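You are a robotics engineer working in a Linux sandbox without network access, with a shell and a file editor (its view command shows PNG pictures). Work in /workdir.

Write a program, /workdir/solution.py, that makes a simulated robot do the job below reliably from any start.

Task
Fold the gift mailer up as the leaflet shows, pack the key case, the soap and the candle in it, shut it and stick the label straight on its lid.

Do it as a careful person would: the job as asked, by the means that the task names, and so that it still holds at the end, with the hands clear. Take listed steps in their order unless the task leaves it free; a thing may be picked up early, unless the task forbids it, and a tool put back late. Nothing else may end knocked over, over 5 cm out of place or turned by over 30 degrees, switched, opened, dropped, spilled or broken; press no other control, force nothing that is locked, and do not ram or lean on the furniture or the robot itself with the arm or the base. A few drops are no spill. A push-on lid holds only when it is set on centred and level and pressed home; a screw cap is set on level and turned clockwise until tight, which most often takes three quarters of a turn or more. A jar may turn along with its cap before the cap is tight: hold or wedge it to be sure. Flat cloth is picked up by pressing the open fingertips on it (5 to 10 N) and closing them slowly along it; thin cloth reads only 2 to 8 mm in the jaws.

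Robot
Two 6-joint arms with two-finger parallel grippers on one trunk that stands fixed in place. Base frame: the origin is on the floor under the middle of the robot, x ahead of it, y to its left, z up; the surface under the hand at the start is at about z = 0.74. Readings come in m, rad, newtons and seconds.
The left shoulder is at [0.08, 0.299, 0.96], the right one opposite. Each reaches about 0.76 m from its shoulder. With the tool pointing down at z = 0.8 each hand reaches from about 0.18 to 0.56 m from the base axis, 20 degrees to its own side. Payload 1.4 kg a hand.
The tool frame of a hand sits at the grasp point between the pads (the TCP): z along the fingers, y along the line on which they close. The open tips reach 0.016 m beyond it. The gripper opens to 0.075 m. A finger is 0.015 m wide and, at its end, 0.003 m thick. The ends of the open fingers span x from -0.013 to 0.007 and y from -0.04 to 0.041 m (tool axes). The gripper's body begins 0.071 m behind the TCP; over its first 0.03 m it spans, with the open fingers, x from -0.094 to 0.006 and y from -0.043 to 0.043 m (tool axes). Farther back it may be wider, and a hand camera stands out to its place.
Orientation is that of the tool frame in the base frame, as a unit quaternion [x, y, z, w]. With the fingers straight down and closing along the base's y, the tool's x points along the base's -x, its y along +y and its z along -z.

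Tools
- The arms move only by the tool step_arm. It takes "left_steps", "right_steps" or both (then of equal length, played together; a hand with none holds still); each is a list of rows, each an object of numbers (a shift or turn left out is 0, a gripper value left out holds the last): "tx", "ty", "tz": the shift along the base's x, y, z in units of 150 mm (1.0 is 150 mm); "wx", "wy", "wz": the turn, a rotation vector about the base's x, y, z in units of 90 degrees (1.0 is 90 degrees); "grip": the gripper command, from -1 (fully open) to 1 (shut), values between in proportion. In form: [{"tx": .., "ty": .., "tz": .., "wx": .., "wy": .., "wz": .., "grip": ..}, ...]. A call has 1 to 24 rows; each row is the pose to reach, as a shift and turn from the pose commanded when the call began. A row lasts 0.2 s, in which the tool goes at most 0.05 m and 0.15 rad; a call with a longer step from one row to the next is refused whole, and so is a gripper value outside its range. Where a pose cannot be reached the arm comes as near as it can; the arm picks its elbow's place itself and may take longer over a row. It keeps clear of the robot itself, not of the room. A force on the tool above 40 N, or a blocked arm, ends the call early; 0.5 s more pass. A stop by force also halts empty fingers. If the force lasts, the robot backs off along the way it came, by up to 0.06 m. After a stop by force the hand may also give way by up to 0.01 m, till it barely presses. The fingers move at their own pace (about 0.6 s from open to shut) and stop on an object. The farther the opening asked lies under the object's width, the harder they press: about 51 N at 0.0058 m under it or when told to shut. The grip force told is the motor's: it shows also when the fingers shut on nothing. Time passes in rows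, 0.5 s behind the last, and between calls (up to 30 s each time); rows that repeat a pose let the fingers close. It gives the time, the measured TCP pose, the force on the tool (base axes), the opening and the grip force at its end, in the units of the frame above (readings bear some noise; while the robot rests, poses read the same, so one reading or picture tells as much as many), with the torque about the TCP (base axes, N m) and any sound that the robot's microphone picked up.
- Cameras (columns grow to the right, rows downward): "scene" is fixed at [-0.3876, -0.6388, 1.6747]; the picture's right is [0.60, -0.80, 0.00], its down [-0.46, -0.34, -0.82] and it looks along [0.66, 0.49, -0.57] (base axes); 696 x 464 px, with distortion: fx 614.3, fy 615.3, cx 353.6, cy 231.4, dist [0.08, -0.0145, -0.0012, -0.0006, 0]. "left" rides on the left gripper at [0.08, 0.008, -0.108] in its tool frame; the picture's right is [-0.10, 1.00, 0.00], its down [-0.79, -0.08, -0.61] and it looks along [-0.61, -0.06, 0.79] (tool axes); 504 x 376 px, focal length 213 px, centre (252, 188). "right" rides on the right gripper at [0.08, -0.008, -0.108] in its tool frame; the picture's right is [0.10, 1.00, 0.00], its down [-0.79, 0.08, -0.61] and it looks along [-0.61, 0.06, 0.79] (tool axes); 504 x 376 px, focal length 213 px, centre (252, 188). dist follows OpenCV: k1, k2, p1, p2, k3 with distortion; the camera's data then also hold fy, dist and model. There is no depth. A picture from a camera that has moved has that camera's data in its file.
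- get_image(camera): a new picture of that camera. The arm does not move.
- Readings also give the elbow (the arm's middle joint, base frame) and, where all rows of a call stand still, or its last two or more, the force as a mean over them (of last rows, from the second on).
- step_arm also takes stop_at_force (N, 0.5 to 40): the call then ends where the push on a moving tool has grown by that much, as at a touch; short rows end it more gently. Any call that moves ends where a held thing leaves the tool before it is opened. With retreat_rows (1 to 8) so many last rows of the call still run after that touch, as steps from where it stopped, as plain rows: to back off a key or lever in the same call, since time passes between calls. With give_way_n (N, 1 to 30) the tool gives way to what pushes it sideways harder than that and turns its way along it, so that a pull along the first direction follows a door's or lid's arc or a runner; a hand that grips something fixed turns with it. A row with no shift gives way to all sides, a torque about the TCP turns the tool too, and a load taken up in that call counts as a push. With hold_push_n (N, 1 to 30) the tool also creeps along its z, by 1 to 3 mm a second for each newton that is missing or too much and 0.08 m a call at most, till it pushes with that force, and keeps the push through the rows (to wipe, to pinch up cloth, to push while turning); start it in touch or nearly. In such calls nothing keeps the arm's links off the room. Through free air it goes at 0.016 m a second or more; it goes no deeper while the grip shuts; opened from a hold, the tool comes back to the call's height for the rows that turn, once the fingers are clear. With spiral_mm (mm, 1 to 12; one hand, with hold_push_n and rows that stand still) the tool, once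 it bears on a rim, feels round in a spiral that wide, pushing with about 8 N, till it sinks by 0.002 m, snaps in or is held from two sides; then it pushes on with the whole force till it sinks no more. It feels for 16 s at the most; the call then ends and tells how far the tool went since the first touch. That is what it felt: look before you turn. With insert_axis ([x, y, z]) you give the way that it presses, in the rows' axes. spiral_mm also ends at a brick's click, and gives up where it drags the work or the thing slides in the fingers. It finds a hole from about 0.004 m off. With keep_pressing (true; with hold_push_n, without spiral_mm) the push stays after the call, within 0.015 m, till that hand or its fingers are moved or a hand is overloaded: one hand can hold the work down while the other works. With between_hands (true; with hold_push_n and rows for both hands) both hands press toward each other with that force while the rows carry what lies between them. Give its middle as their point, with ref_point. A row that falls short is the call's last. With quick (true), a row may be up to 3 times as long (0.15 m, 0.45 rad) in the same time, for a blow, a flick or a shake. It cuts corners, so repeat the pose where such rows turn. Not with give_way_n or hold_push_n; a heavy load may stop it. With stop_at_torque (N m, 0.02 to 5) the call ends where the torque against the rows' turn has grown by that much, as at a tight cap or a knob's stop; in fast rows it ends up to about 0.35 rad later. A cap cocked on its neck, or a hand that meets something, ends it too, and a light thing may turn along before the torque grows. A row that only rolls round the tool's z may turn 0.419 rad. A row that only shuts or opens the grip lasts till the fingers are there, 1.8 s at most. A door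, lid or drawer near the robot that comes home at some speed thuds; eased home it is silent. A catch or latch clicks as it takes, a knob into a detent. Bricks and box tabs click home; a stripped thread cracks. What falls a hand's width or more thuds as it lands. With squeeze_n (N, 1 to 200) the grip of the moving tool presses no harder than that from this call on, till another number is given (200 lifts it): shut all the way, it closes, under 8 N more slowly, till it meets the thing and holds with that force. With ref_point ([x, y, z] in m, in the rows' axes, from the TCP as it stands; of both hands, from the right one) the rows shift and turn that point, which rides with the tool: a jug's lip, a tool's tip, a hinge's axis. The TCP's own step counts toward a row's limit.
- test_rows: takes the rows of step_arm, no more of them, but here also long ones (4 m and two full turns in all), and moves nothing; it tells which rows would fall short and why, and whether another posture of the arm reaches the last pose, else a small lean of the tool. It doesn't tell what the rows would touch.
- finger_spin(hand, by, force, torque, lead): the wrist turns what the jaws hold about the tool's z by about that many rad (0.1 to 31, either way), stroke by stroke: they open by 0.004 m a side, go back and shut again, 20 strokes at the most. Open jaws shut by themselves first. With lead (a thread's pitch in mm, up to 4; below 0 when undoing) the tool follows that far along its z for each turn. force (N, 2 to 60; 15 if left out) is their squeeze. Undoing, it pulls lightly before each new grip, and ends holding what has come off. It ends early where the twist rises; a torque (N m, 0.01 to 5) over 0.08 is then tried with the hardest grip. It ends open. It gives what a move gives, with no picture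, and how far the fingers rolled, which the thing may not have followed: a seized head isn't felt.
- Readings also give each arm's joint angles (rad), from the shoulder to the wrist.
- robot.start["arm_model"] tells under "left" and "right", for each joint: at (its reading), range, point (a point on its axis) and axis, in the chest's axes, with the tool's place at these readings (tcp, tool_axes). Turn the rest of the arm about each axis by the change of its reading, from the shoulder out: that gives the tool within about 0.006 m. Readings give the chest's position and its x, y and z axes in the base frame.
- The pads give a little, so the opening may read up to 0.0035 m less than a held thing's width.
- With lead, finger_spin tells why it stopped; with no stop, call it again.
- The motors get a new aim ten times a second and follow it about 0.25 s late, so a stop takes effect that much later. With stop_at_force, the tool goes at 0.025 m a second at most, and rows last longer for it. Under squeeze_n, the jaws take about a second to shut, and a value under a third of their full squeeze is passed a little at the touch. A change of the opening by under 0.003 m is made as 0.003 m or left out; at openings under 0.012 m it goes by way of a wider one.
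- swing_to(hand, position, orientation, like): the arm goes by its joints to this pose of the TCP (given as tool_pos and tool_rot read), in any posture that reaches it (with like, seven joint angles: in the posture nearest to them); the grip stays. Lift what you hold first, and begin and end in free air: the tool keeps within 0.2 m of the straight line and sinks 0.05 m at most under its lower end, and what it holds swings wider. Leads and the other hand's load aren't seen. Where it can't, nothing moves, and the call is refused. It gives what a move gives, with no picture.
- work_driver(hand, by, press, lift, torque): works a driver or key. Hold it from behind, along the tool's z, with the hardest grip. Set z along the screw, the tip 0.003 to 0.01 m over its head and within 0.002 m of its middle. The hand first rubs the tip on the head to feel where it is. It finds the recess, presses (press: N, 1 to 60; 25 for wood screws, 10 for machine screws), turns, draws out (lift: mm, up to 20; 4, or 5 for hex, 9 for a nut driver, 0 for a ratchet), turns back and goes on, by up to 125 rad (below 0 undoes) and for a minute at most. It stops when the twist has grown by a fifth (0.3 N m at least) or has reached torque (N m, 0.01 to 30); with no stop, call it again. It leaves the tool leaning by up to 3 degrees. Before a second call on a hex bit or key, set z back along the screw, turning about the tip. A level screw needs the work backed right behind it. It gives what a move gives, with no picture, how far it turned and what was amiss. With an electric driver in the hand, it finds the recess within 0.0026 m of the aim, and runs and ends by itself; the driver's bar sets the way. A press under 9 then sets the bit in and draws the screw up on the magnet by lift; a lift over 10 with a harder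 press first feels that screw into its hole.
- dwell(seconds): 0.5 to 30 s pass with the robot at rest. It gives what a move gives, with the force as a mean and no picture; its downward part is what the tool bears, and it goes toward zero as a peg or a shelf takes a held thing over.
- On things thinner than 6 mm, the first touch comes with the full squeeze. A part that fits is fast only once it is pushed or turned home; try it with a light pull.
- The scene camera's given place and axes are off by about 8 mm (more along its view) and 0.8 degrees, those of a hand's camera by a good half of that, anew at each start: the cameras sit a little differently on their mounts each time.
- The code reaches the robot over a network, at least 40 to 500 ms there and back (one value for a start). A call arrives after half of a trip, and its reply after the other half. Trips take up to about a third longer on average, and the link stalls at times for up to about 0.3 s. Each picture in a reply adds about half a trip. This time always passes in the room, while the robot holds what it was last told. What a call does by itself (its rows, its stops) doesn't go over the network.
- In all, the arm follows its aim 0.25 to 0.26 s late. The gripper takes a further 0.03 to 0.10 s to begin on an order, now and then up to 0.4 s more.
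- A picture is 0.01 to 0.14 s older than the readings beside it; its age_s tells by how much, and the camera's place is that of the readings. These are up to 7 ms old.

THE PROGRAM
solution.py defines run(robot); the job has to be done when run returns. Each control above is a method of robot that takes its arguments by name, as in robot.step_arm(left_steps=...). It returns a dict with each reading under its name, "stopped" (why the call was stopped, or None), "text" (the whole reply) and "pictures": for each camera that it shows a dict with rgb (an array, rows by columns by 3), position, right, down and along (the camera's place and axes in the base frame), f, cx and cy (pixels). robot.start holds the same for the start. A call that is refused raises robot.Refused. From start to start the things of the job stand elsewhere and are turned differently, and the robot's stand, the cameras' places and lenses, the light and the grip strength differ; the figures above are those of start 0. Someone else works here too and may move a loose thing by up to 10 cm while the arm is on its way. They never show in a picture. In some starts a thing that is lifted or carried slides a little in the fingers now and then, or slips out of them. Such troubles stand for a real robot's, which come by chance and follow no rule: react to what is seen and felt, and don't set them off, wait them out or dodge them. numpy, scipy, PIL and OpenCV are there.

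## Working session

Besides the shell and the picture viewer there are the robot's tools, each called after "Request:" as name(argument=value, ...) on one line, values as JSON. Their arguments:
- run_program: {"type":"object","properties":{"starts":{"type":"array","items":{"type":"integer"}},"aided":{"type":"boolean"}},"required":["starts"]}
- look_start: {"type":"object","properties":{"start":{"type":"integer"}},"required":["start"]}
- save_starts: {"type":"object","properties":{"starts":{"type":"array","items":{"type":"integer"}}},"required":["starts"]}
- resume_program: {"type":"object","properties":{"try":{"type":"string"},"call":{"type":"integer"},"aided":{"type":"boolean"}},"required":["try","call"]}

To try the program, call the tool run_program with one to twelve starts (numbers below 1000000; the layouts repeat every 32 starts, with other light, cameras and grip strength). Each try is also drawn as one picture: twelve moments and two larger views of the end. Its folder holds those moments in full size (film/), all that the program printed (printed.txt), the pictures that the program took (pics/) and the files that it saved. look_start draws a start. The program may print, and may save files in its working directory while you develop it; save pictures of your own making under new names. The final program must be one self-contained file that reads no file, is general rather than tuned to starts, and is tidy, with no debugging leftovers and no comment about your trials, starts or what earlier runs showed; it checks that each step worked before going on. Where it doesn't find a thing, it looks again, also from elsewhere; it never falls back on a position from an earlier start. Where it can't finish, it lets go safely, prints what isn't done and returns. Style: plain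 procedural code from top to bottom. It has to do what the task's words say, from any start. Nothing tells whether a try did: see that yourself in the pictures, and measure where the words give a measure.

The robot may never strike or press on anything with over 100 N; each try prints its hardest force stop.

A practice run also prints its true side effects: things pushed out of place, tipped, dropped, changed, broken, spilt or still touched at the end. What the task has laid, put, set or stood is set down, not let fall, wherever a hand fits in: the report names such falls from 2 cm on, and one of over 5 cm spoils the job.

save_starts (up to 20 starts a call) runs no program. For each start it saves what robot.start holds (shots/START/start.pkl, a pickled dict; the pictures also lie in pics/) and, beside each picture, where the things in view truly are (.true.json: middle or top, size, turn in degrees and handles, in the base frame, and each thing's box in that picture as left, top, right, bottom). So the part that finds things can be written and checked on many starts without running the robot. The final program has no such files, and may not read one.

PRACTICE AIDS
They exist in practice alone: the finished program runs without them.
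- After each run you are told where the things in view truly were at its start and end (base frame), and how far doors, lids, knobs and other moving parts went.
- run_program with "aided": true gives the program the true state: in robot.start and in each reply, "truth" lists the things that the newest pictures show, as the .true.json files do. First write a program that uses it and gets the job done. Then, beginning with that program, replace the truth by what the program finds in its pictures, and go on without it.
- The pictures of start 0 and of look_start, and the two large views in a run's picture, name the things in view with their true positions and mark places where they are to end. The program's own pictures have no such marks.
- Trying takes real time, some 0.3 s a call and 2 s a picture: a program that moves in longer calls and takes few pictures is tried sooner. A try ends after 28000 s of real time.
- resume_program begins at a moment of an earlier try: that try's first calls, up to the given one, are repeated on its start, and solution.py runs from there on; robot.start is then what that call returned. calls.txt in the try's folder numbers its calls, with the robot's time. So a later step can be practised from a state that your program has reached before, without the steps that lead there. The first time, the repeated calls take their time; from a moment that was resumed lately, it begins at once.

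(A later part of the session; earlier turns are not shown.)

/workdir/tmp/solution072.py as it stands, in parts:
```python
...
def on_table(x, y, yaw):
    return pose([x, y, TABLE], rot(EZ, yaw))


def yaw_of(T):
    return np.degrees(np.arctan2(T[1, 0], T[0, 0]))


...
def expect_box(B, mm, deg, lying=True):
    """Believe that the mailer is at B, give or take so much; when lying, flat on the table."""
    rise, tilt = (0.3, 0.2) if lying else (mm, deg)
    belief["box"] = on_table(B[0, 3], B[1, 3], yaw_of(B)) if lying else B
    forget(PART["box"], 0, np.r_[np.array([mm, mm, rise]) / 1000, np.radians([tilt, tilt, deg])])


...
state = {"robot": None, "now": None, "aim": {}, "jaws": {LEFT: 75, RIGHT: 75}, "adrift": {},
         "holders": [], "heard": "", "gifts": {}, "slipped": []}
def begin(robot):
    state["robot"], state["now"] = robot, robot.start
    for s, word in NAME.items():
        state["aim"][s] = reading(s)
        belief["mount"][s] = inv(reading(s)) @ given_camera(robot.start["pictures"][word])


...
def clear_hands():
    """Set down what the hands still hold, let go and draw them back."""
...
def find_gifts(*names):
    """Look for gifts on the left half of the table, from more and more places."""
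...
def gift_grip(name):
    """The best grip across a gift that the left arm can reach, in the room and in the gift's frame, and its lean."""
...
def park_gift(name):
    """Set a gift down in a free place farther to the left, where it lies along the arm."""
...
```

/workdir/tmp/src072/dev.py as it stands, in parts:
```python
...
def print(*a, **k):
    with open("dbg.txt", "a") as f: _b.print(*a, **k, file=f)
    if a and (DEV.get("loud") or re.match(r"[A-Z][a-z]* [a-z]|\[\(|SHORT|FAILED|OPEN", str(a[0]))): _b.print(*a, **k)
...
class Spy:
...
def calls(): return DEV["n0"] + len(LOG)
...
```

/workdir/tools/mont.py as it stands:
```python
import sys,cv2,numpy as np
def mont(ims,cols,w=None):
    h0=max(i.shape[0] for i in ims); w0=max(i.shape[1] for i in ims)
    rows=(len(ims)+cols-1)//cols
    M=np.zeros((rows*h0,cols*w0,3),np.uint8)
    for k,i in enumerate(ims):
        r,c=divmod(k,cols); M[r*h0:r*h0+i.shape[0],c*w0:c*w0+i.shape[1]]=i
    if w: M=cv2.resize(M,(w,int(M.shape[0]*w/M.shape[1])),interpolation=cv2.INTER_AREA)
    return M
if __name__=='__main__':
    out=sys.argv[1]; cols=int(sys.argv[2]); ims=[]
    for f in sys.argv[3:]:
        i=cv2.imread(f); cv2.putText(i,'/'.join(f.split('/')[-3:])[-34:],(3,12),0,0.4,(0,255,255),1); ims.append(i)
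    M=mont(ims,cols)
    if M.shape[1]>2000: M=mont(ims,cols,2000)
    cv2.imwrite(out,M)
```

View /workdir/tmp/m.png

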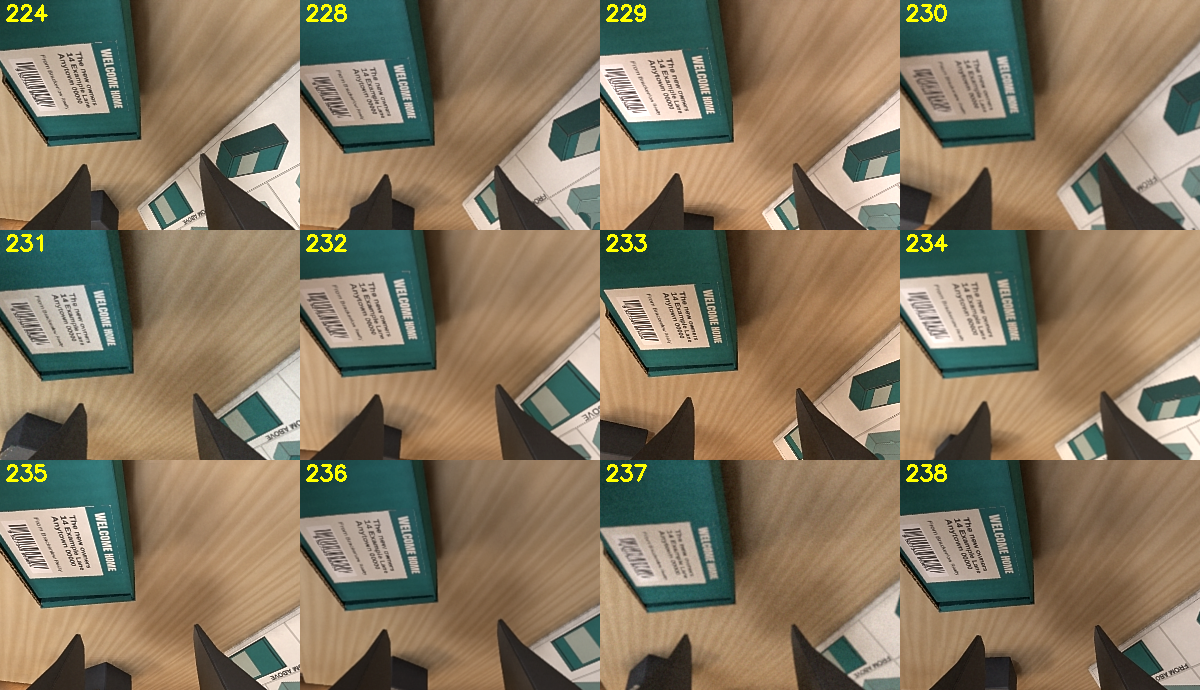

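```bash
cd /workdir && cat tools/b.sh; cat src/dev.py | head -90; cat src/pdrop.py; python3 - <<'EOF'
import sys,cv2,glob,re; sys.path.insert(0,'/workdir/tools')
from mont import mont
ims=[]
for run in sorted(glob.glob('/workdir/runs/072_start*')):
    num=lambda f:int(re.search(r'(\d+)_[a-z]+\.png',f).group(1))
    fs=sorted(glob.glob(run+'/pics/*left.png'),key=num)
    # the first left picture after the last gift pair
    ns=[num(f) for f in fs]
    k=max(i for i in range(1,len(ns)-7) if ns[i]-ns[i-1]==2 and ns[i+1]-ns[i]>25)
    im=cv2.imread(fs[k+1])[0:300,80:440]; im=cv2.convertScaleAbs(im,alpha=1.6)
    cv2.putText(im,run[-3:]+' %d'%ns[k+1],(5,20),0,0.7,(0,255,255),2); ims.append(im)
cv2.imwrite('/workdir/tmp/m.png',mont(ims,4))
EOF
```

```text
#!/bin/bash
# build solution.py for development: parts + dev + saved + probe
cd /workdir/src; cat a.py b.py c.py d.py $(ls e.py f.py g.py h.py i.py 2>/dev/null) dev.py saved.py ${1:-p.py} > ../solution.py; cd ..; python3 -m py_compile solution.py && echo built

# ---- development only
import pickle, copy, base64, zlib, warnings, time as _time; warnings.simplefilter("ignore")
LOG = []; DEV = {"tf": {}, "D": np.eye(4), "n0": 0}
np.set_printoptions(precision=1, suppress=True, linewidth=200)
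TN = {"base": "", "front": " front wall", "back": " back wall", "lid": " lid", "tuck": " tuck flap"}
TC = {"base": (0, 0), "front": (0, -86), "back": (0, 86), "lid": (0, 170.3), "tuck": (0, 251)}
for _n, _s in (("left", -1), ("right", 1)):
    for _a, _b, _c in (("back ear", "back ear", (107.6, 84.6)), ("front ear", "front ear", (107.6, -84.6)), ("inner", "inner wall", (197.85, 0)), ("wing", "lid wing", (102.2, 170)), ("outer", "outer wall", (122.9, 0)), ("top", "wall top", (160.9, 0))):
        TN[_n + " " + _a] = f" {_n} {_b}"; TC[_n + " " + _a] = (_c[0] * _s, _c[1])
import builtins as _b
def print(*a, **k):
    with open("dbg.txt", "a") as f: _b.print(*a, **k, file=f)
    if a and (DEV.get("loud") or re.match(r"[A-Z][a-z]* [a-z]|\[\(|SHORT|FAILED|OPEN", str(a[0]))): _b.print(*a, **k)
def snap(): return copy.deepcopy(({k: v for k, v in state.items() if k not in ("robot", "now")}, belief, DEV))
class Spy:
    def __init__(self, robot): self.r = robot; self.start = robot.start; self.Refused = robot.Refused
    def __getattr__(self, name):
        def call(**k):
            r = getattr(self.r, name)(**k); LOG.append([name, dict(r), k.get("camera"), None])
            if r.get("stopped"): print("STOP", calls(), r["stopped"][:30], end=" ")
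            if "out of reach" in r["text"]: print("SHORT", calls(), r["text"].split("out of reach")[1][35:110].split("\n")[0])
            if "heard" in r["text"]: print("HEARD", str(r.get("heard"))[:12], end=" ")
            if r.get("truth"): DEV["truth"] = r["truth"]; true_state()
            return r
        return call
def calls(): return DEV["n0"] + len(LOG)
_fit_box = fit_box
def fit_box(pic, start=None):
    before = snap(); share = _fit_box(pic, start)
    if LOG: LOG[-1][3] = (pic.get("fit"), share, before, pic.get("q"))
    if not share: print("NOFIT", calls(), end=" ")
    return share
MARKS = {}
def mark(name):
    wait(0.5); MARKS[name] = (calls(), snap()); print("MARK", name, calls())
def save(): pickle.dump((LOG, MARKS, DEV["n0"]), open("log.pkl", "wb"))
def restore(robot):
    n, (st, b, d) = pickle.loads(zlib.decompress(base64.b64decode(SAVED)))
    state.update(st, robot=Spy(robot), now=robot.start); belief.update(b); DEV.update(d, n0=n)
def true_state():
    t = {k["name"]: k for k in DEV.get("truth", [])}; F = DEV["tf"]; seen = []
    for n in TN:
        k = t.get("gift mailer" + TN[n])
        if k and "now" in k: F[n] = k["now"]
        if k and (n == "base" or PANELS[n][0] in seen): seen.append(n)
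    DEV["fresh"] = [n for n in TN if "gift mailer" + TN[n] in t]
    if len(seen) < 3: return None, F
    P = panel_poses(F)
    A = np.array([apply(P[n], [TC[n][0] / 1000, TC[n][1] / 1000, 0.0013]) for n in seen]); B = np.array([t["gift mailer" + TN[n]]["centre"] for n in seen])
    R = Rotation.align_vectors(B - B.mean(0), A - A.mean(0))[0].as_matrix()
    return DEV["D"] @ pose(B.mean(0) - R @ A.mean(0), R), F
def ab(n): return "".join(w[0] for w in n.split()) if " " in n else n[:2]
def tell(tag="", est=True):
    B, F = true_state(); b = bends()
    d = "?" if B is None else "%.0f %.0f %.0f|%.0f %.0f %.0f" % (*(untwist(inv(box()) @ B) * np.repeat([1000, 57.3], 3)),)
    print(tag, "[%s]" % d, " ".join("%s=%.0f%s" % (ab(n), v, "/%.0f" % b[n] if est and abs(b[n] - v) > 3 else "") for n, v in F.items() if n in DEV["fresh"] and (abs(v) > 2.5 or abs(b[n]) > 4)))
def ang(*names):
    true_state(); print("<" + " ".join("%.0f" % DEV["tf"].get(n, 0) + "?" * (n not in DEV["fresh"]) for n in names) + ">", end=" ")
def brief(s, point=(1, 0, 16)):
    p = apply(inv(box()) @ where(s), np.array(point) * [1, s, 1] / 1000) * 1000
    print("(%.0f %.0f %.0f|%.0f %.0f %.0f)" % (*p, *(box()[:3, :3] @ force(s))), end=" ")
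def align():
    DEV["D"] = np.eye(4); B = true_state()[0]
    if B is not None: DEV["D"] = on_table(box()[0, 3], box()[1, 3], yaw_of(box())) @ inv(on_table(B[0, 3], B[1, 3], yaw_of(B)))
def gt(name):
    k = {k["name"]: k for k in DEV.get("truth", [])}.get(name)
    if k is None: print("{?}", end=" "); return
    c = apply(DEV["D"], k["centre"]); B = true_state()[0]; t = c - tip(where(LEFT))
    print("{tip %.0f %.0f %.0f z%.0f tilt %s" % (*(1000 * t), 1000 * (c[2] - TABLE), k.get("tilt")), "" if B is None or np.linalg.norm(c - B[:3, 3]) > .1 else "box %.0f %.0f %.0f" % (*(1000 * apply(inv(B), c)[:2]), wrap(k["yaw"] - yaw_of(B), 180)), end="} ")
def guarded(f):
    def run(robot):
        try: f(robot)
        except Exception as e:
            import traceback; print("FAILED", repr(e)[:150], [(k.name, k.lineno) for k in traceback.extract_tb(e.__traceback__)][1:5])
        finally: save()
    run.inner = f
    return run
def lt(tag, E):
    k = {k["name"]: k for k in DEV.get("truth", [])}.get("label")
    print(tag, k and (np.round(1000 * apply(inv(E) @ DEV["D"], k["centre"])), round(wrap(k["yaw"] + yaw_of(DEV["D"]) - yaw_of(E))), k["tilt"], k["foot_top_z"]), np.round(1000 * apply(inv(E), tip(where(RIGHT)))), np.round(force(RIGHT)))
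_run = run
def drop(s):
    r = state["robot"].r
    r.step_arm(**{NAME[s] + "_steps": [{"grip": 0.7}]}); r.step_arm(**{NAME[s] + "_steps": [{"grip": 1.0}]})
    LOG.extend([["x", {}, None, None]] * 2)
    print("INJECTED", DEV["kind"], calls())
_move = move
def move(ways, *a, **k):
    import sys
    f = sys._getframe(1)
    if f.f_code.co_name == "go": f = f.f_back
    name = f.f_code.co_name
    _move(ways, *a, **k)
    DEV.setdefault("cnt", {}); n = DEV["cnt"][name] = DEV["cnt"].get(name, 0) + 1
    if name == "roll_side" and not f.f_locals["loose"]:
        n = DEV["cnt"]["rr"] = DEV["cnt"].get("rr", 0) + 1; name = "rr"
    for kind in DEV["kind"]:
        if (name, n) == kind:
            drop(state["holders"][0])
@guarded
def run(robot):
    k = int(robot.start["pictures"]["scene"]["rgb"].astype(int).sum()) % 3
    DEV["kind"] = [[("rr", 1)], [("rr", 2)], []][k]; DEV["miss"] = k > 0
    print("kind", k)
    _run(Spy(robot))Traceback (most recent call last):
  File "<stdin>", line 9, in <module>
ValueError: max() iterable argument is empty
```

View /workdir/tmp/m.png

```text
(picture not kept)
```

```bash
cd /workdir && cat > tools/inside.py <<'EOF'
import sys,cv2,glob,re; sys.path.insert(0,'/workdir/tools')
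from mont import mont
ims=[]
for run in sorted(glob.glob(f'/workdir/runs/{sys.argv[1]}_start*')):
    num=lambda f:int(re.search(r'(\d+)_[a-z]+\.png',f).group(1))
    fs=sorted(glob.glob(run+'/pics/*left.png'),key=num); ns=[num(f) for f in fs]
    k=max(i for i in range(len(ns)-1) if ns[i+1]-ns[i]>34)
    im=cv2.imread(fs[k])[0:300,80:440]; im=cv2.convertScaleAbs(im,alpha=1.7)
    cv2.putText(im,run[-3:]+' %d'%ns[k],(5,20),0,0.7,(0,255,255),2); ims.append(im)
cv2.imwrite('/workdir/tmp/m.png',mont(ims,4))
EOF
python3 tools/inside.py 072
cat > src/pwide.py <<'EOF'
@guarded
def run(robot):
    DEV["loud"] = True
    class R:
        start = dict(robot.start); Refused = robot.Refused
        def __getattr__(self, n): return getattr(robot, n)
    R.start["pictures"] = {w: robot.get_image(camera=w)["pictures"][w] for w in ("left", "right")}
    begin(Spy(R()))
    state["edge"] = 0.24
    expect_box(on_table(0.462, 0.037, -49), 5, 2)
    find_gifts("soap")
    print("found", np.round(state["gifts"]["soap"][:2, 3] * 1000), yaw_of(state["gifts"]["soap"]), calls(), gift_grip("soap")[2])
    park_gift("soap")
    print("parked", state["gifts"]["soap"] is not None and np.round(state["gifts"]["soap"][:2, 3] * 1000))
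    clear_hands()
EOF
tools/b.sh pwide.py
```

```text
built
```

View /workdir/tmp/m.png

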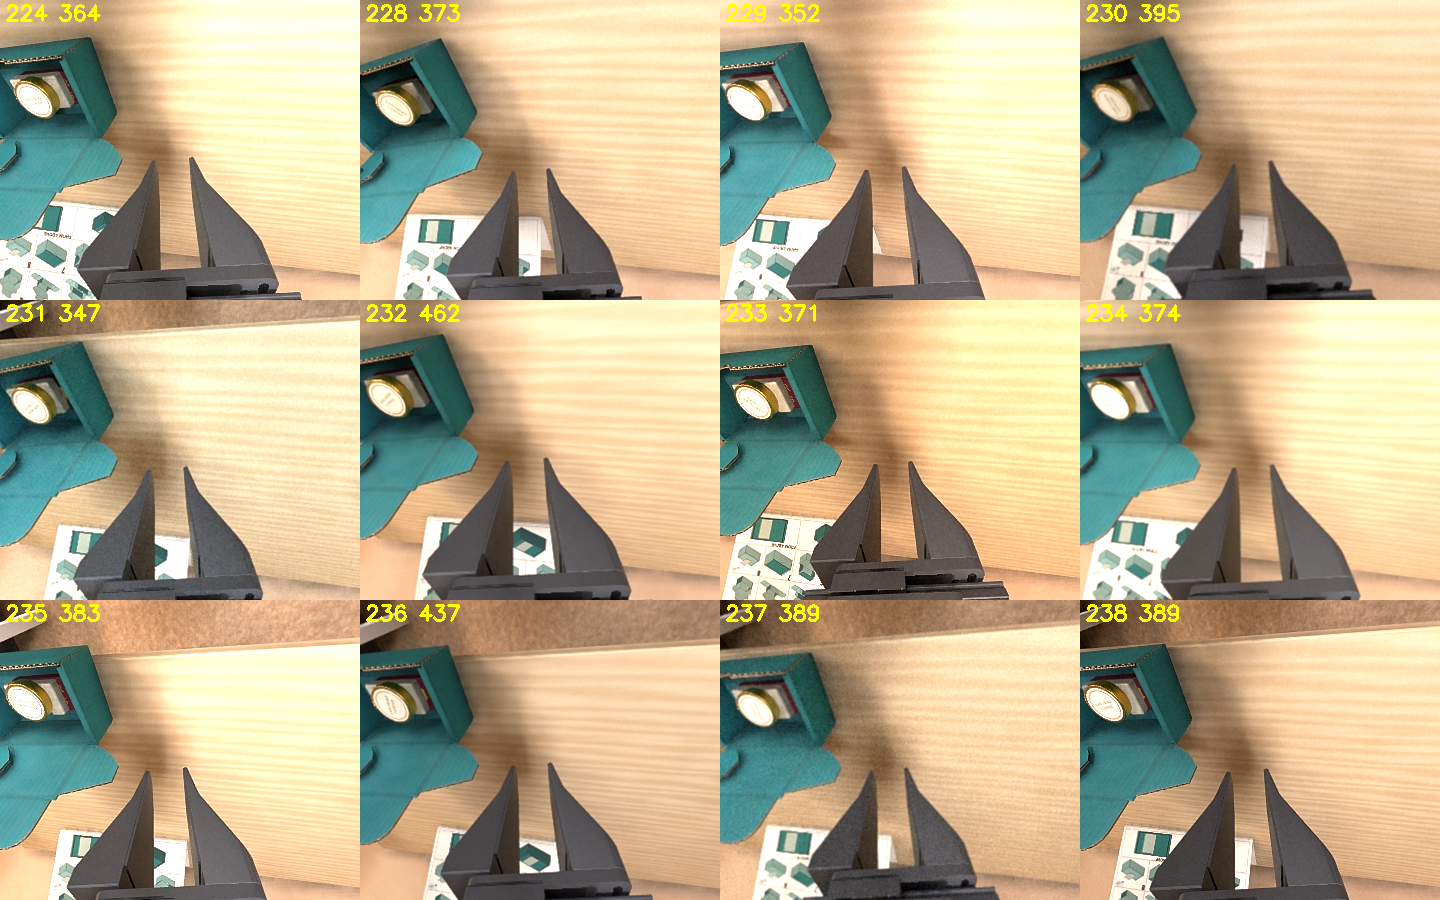

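Request:
resume_program(try="071_start224", call=268, aided=true)

```text
start 224: the program ran to its end; ended at 551 s after 40 calls; force stops 0; side effects: none; picture: runs/073_start224/film.png
truly, at the start (base frame, m): gift mailer middle [0.321, 0.067, 0.741], turned -92.0 degrees; key case middle [0.398, 0.435, 0.748], turned -178.0 degrees; gift mailer inside top [0.325, 0.067, 0.743], turned -92.0 degrees; soap middle [0.473, 0.303, 0.748], turned -167.0 degrees; candle middle [0.578, 0.404, 0.749], turned -177.0 degrees; label middle [0.5, -0.338, 0.815], turned -56.0 degrees; gift mailer right front ear middle [0.231, -0.037, 0.741], turned to -0.0 degrees (shut 90.0, open 0.0); gift mailer right outer wall middle [0.315, -0.056, 0.741], turned to -0.0 degrees (shut 90.0, open 0.0); gift mailer right wall top middle [0.314, -0.094, 0.741], turned to -0.0 degrees (shut 90.0, open 0.0); gift mailer front wall middle [0.235, 0.071, 0.741], turned to -0.0 degrees (shut 90.0, open 0.0); gift mailer right inner wall middle [0.312, -0.13, 0.741], turned to -0.0 degrees (shut 90.0, open 0.0); gift mailer right back ear middle [0.4, -0.044, 0.741], turned to 0.0 degrees (shut 90.0, open 0.0); gift mailer left inner wall middle [0.329, 0.265, 0.741], turned to -0.0 degrees (shut 90.0, open 0.0); gift mailer back wall middle [0.407, 0.063, 0.741], turned to -0.0 degrees (shut 90.0, open 0.0); gift mailer left wall top middle [0.328, 0.228, 0.741], turned to -0.0 degrees (shut 90.0, open 0.0); gift mailer left outer wall middle [0.326, 0.19, 0.741], turned to -0.0 degrees (shut 90.0, open 0.0)
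truly, at the end (base frame, m): soap middle [0.345, 0.547, 0.748], turned -141.0 degrees; candle middle [0.504, 0.503, 0.749], turned -157.0 degrees; label feeder middle [0.532, -0.316, 0.777], turned -56.0 degrees; cream table lamp middle [0.46, -0.75, 0.777], turned -90.0 degrees
truly, parts that move: gift mailer right front ear turns from 90 (shut) to 0 (open) degrees: -0 at the start, -0 to 172 on the way, 89.6 at the end; gift mailer right outer wall turns from 90 (shut) to 0 (open) degrees: -0 at the start, -1.4 to 90.5 on the way, 89.6 at the end; gift mailer right wall top turns from 90 (shut) to 0 (open) degrees: -0 at the start, -0 to 99 on the way, 93.9 at the end; gift mailer front wall turns from 90 (shut) to 0 (open) degrees: -0 at the start, -7 to 89.6 on the way, 89.2 at the end; gift mailer right inner wall turns from 90 (shut) to 0 (open) degrees: -0 at the start, -0 to 107.2 on the way, 85.5 at the end; gift mailer right back ear turns from 90 (shut) to 0 (open) degrees: 0 at the start, -15.5 to 171.5 on the way, 89.7 at the end; gift mailer left inner wall turns from 90 (shut) to 0 (open) degrees: -0 at the start, -2.1 to 110.3 on the way, 86.1 at the end; gift mailer back wall turns from 90 (shut) to 0 (open) degrees: -0 at the start, -0.1 to 96.4 on the way, 89.1 at the end
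found [362. 696.] 46.0 19 15
low 3 dz-0 soa 46 parked [350. 565.]
```

```bash
cd /workdir && tools/final.sh && cmp solution.py tmp/solution072.py && echo "same as run 072" && grep -n "pickle\|truth\|open(\|#D\|DEV\b" solution.py; head -40 solution.py; cat src/h.py
```

```text
unused top ['_']
lines 1922 longest 140 >140: 0 prints 9 blank3 0
same as run 072
"""Folds a gift mailer, packs three gifts in it, shuts it and labels it, with two arms.

Poses are 4x4 matrices in metres.  Places on the mailer are told in millimetres in its own frame:
x to its right, y toward the lid, z up.  The side s is +1 for the right and -1 for the left.
"""
import heapq
import re

import cv2
import numpy as np
from scipy import ndimage
from scipy.spatial.transform import Rotation

# ---------------------------------------------------------------- geometry

EX, EY, EZ = np.eye(3)
TABLE = 0.74


def unit(v):
    v = np.asarray(v, float)
    return v / np.linalg.norm(v)


def sincos(deg):
    return np.sin(np.radians(deg)), np.cos(np.radians(deg))


def rot(axis, deg):
    return cv2.Rodrigues(unit(axis) * np.radians(deg))[0]


def pose(p, R=np.eye(3)):
    T = np.eye(4)
    T[:3, :3], T[:3, 3] = R, p
    return T


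def inv(T):
    return pose(-T[:3, :3].T @ T[:3, 3], T[:3, :3].T)


# ---------------------------------------------------------------- the label

FEEDER_HEIGHT = 75
LABEL_PLACE = offset(19.5, 0, 71.5)
PINCHED = 24
# How white the label's parts are, as half width, near end, far end (mm) and share: paper, address, bar code, heading.
LABEL_PRINT = ((30, -45, 27.5, 1), (25, -2, 20, 0.8), (22, -38, -20, 0.6), (26, 32, 41, 0.4))


def see_label(pic, L, span, turn, least=0.65, hidden=0):
    """The pose of the label in the plane of L, within span (mm) and turn (degrees) of it, or None.  Its near end may be hidden."""
    paper, C = cv2.GaussianBlur(pic["rgb"][..., ::2].min(2).astype(np.float32), (0, 0), 0.7), camera(pic)
    for cell, span, turns in ((2.5, span, np.arange(-turn, turn + 1, 5)), (0.7, 4, np.arange(-4, 4.1, 0.8))):
        n, m, cut = int(55 / cell), int(span / cell), int(hidden / cell)
        x, y = cell * np.mgrid[-n:n + 1, -n:n + 1]
        looks, scores = np.zeros(x.shape, np.float32), []
        for half, near, far, white in LABEL_PRINT:
            looks += np.clip(0.5 + np.min([half - abs(x), y - near, far - y], 0) / (cell + 1), 0, 1) * (white - looks)
        x, y = cell / 1000 * np.mgrid[-n - m:n + m + 1, -n - m:n + m + 1]
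        for deg in turns:
            seen = sample(paper, project(pic, C, apply(L @ about((0, 0, 0), EZ, deg), np.dstack([x, y, 0 * x]))), np.median(paper))
            seen += 0.5 * np.sin(1e3 * x)
            scores.append(cv2.matchTemplate(seen[:, cut:], looks[:, cut:], cv2.TM_CCOEFF_NORMED))
        k, i, j = np.unravel_index(np.argmax(scores), np.shape(scores))
        L = L @ about((0, 0, 0), EZ, turns[k]) @ offset(cell * (i - m), cell * (j - m), 0)
    pic["score"] = np.max(scores)  #D
    return L if np.max(scores) > least else None


def find_label():
    """Look for the label on its feeder, from more and more places."""
    for view in ((0.41, -0.33, 6, 0), None, (0.3, -0.33, -12, 0), (0.52, -0.33, 10, 0), (0.45, -0.3, 5, 75), (0.45, -0.36, 5, -75)):
        if view:
            travel(RIGHT, pointing((*view[:2], 0.98), 0, *view[2:]), jaws=75)
        L = see_label(picture(RIGHT if view else "scene"), raised(on_table(0.42, -0.33, -90), FEEDER_HEIGHT), 240, 50, 0.8)
        if L is not None:
            state["label"] = L
            print("label", view, "%.2f %.2f" % (*L[:2, 3],))  #D
            return
    raise Trouble("the label is not to be seen")


def label_jaws(L, y, z, gap, slope, side, lean):
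    """The right hand with its pads sloping down toward the label, and its lower fingertip y mm from the label's near end."""
    return L @ hand(RIGHT, (0, y - 45, z), 90 - 90 * side, lean, side * (90 - slope), (1, side * gap / 2, 16)), gap


def label_way(slope, side, lean):
    """The hand's way to a view of the label, under its free end, up into a pinch and off the feeder."""
    (sn, cs), gap = sincos(slope), min(75, 22 / sincos(slope)[1])
    way = [label_jaws(state["label"], *step, slope, side, lean) for step in (
        (25, 50, 75), (-8, 25, gap), (-6, -11 * sn - 2, gap), (11 * cs, -11 * sn - 2, gap),
        (15, 3, gap), (17, 5, 0), (25, 45, 0), (35, 95, 0))]
    return [(way[0][0] @ offset(-40, 0, 0), 75)] + way[1:]


def take_label():
    """Pinch the end of the label that stands out from its feeder, and peel it off.  Gives how the hand is turned to it."""
    options = [(slope, side, lean) for slope in (55, 45, 65, 72, 77) for side in (1, -1) for lean in (0, 15, -15, -30)]
    for _ in range(5):
        stance = max(options, key=lambda o: min(0.12, *[slack(RIGHT, T) for T, _ in label_way(*o)]) - abs(o[2]) / 500)
        view = label_way(*stance)[0][0]
        travel(RIGHT, raised(view, 40), view, jaws=75)
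        L = see_label(picture(RIGHT), state["label"], 30, 10)
        print(stance, L is not None and np.round(1000 * untwist(inv(state["label"]) @ L)[:2]), end=" ")  #D
        if L is None:
            find_label()
            continue
        state["label"] = L
        _, above, before, under, up, pinch, *off = label_way(*stance)
        go(RIGHT, above, before, step=12)
        settle(RIGHT, before[0])
        go(RIGHT, under, up, step=3)
        go(RIGHT, pinch, step=1.6)
        set_jaws(RIGHT, 0)
        lt("pinch", L)  #D
        go(RIGHT, *off, step=6)
        if see_label(picture("scene"), L, 8, 5, 0.8) is None:
            return stance[1:]
    raise Trouble("the label could not be taken off its feeder")


def over_label():
    return box() @ hand(LEFT, (-35, 60, 150), 0, 22)


def turn_box():
    """Push the shut mailer out and round, so that it faces the right arm."""
    for _ in range(4):
        B, turn, far = box(), -58 - yaw_of(box()), 1000 * (0.44 - box()[0, 3])
        if abs(turn) < 12 and far < 20:
            return
        far = max(far, 25)
        x = np.clip(190 * turn / far, -65, 65)

        def push(x, y, z):
            return B @ hand(RIGHT, (x, y, z), 0, 10, 14)
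        travel(RIGHT, push(x, -75, 130), jaws=0)
        go(RIGHT, push(x, -70, 30), step=20)
        go(RIGHT, push(x - 0.15 * far, 1.2 * far - 58, 30), step=8)
        go(RIGHT, push(x, 1.2 * far - 80, 30), push(x, 1.2 * far - 85, 130))
        expect_box(B @ offset(-0.25 * far, 0.9 * far, 0) @ about((0, 0, 0), EZ, x * far / 190), 20, 15)
        travel(RIGHT, away(RIGHT))
        find_box("scene", LEFT, RIGHT)
        tell("turned %.3f %.3f %.0f" % (*box()[:2, 3], yaw_of(box())))  #D
    raise Trouble("the mailer could not be turned toward the label")


def hanging(T, side, lean):
    """The plane of a label that droops from the pads of a hand at T."""
    return T @ inv(label_jaws(np.eye(4), PINCHED, 0, 0, 0, side, lean)[0]) @ about((0, PINCHED - 45, 0), -EX, 7)


def lay_label(side, lean):
    """Lay the label on the lid, far end first, and hold it down with a finger while the other hand lets go."""
    place, error = box() @ LABEL_PLACE, np.eye(4)

    def at(chord, z=0, back=0, gap=0):
        sn, cs = sincos(chord)
        return label_jaws(place @ inv(error), 90 - (90 - PINCHED) * cs - back, (90 - PINCHED) * sn + z, gap, 30, side, lean)
    travel(LEFT, over_label(), jaws=75)
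    find_box("scene", LEFT)
    place = box() @ LABEL_PLACE
    travel(RIGHT, at(37, 70, 30)[0])
    go(RIGHT, at(37, 12))
    settle(RIGHT, at(37, 12)[0])
    pic = picture(LEFT)
    fit_box(pic)
    place, L = box() @ LABEL_PLACE, hanging(where(RIGHT), side, lean)
    seen = see_label(pic, L, 15, 10, 0.55, 38)
    print("hover %.2f" % pic["score"], seen is not None and np.round(untwist(inv(L) @ seen) * np.repeat([1000, 57.3], 3))[[0, 1, 5]], end=" ")  #D
    if seen is None:
        return False
    error = inv(L) @ seen
    go(RIGHT, at(37, 6))
    settle(RIGHT, at(37, 6)[0])
    go(RIGHT, *[at(chord) for chord in (37, 30, 22, 14, 6, 3)], step=3)
    settle(RIGHT, at(3)[0])
    go(LEFT, (dab(0, 30, 30), 0))
    for y in (30, 12):
        go(LEFT, dab(0, y, 8), dab(0, y, 3), step=10)
        feel_down(LEFT, 12)
    go(RIGHT, at(3, 0, 0, 12), at(3, 0, 45, 12), step=2)
    go(RIGHT, shifted(aimed(RIGHT), 70, 0, 30))
    travel(RIGHT, away(RIGHT))
    return True


def dab(x, y, z):
    return box() @ LABEL_PLACE @ hand(LEFT, (x, y, z), 0, 30)


def press_label():
    """Dab the label down all over, from its middle outward, as deep as the finger presses now."""
    depth = 1000 * apply(inv(box() @ LABEL_PLACE), tip(aimed(LEFT)))[2]
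    places = [(x, y) for y in (0, -13, -26, -39, 13, 26, 39) for x in (0, -22, 22)]
    go(LEFT, raised(aimed(LEFT), 12), *[dab(x, y, depth + z) for x, y in places for z in (12, 0, 0, 12)], step=14)
    go(LEFT, dab(0, 30, 30), (over_label(), 75))


def stick_label():
    turn_box()
    for _ in range(3):
        if lay_label(*take_label()):
            break
    else:
        raise Trouble("the label is not in the fingers")
    press_label()
    find_box("scene", LEFT)
    L = see_label(picture(LEFT), box() @ LABEL_PLACE, 25, 15)
    if L is None:
        raise Trouble("the label is not to be seen on the lid")
    miss, askew = distance(box() @ LABEL_PLACE, L)
    print("seen %.0f %.0f" % (1000 * miss, np.degrees(askew)), end=" "); lt("end", box() @ LABEL_PLACE)  #D
    if miss > 0.01 or askew > 0.1:
        raise Trouble("the label does not sit straight in its place")
```

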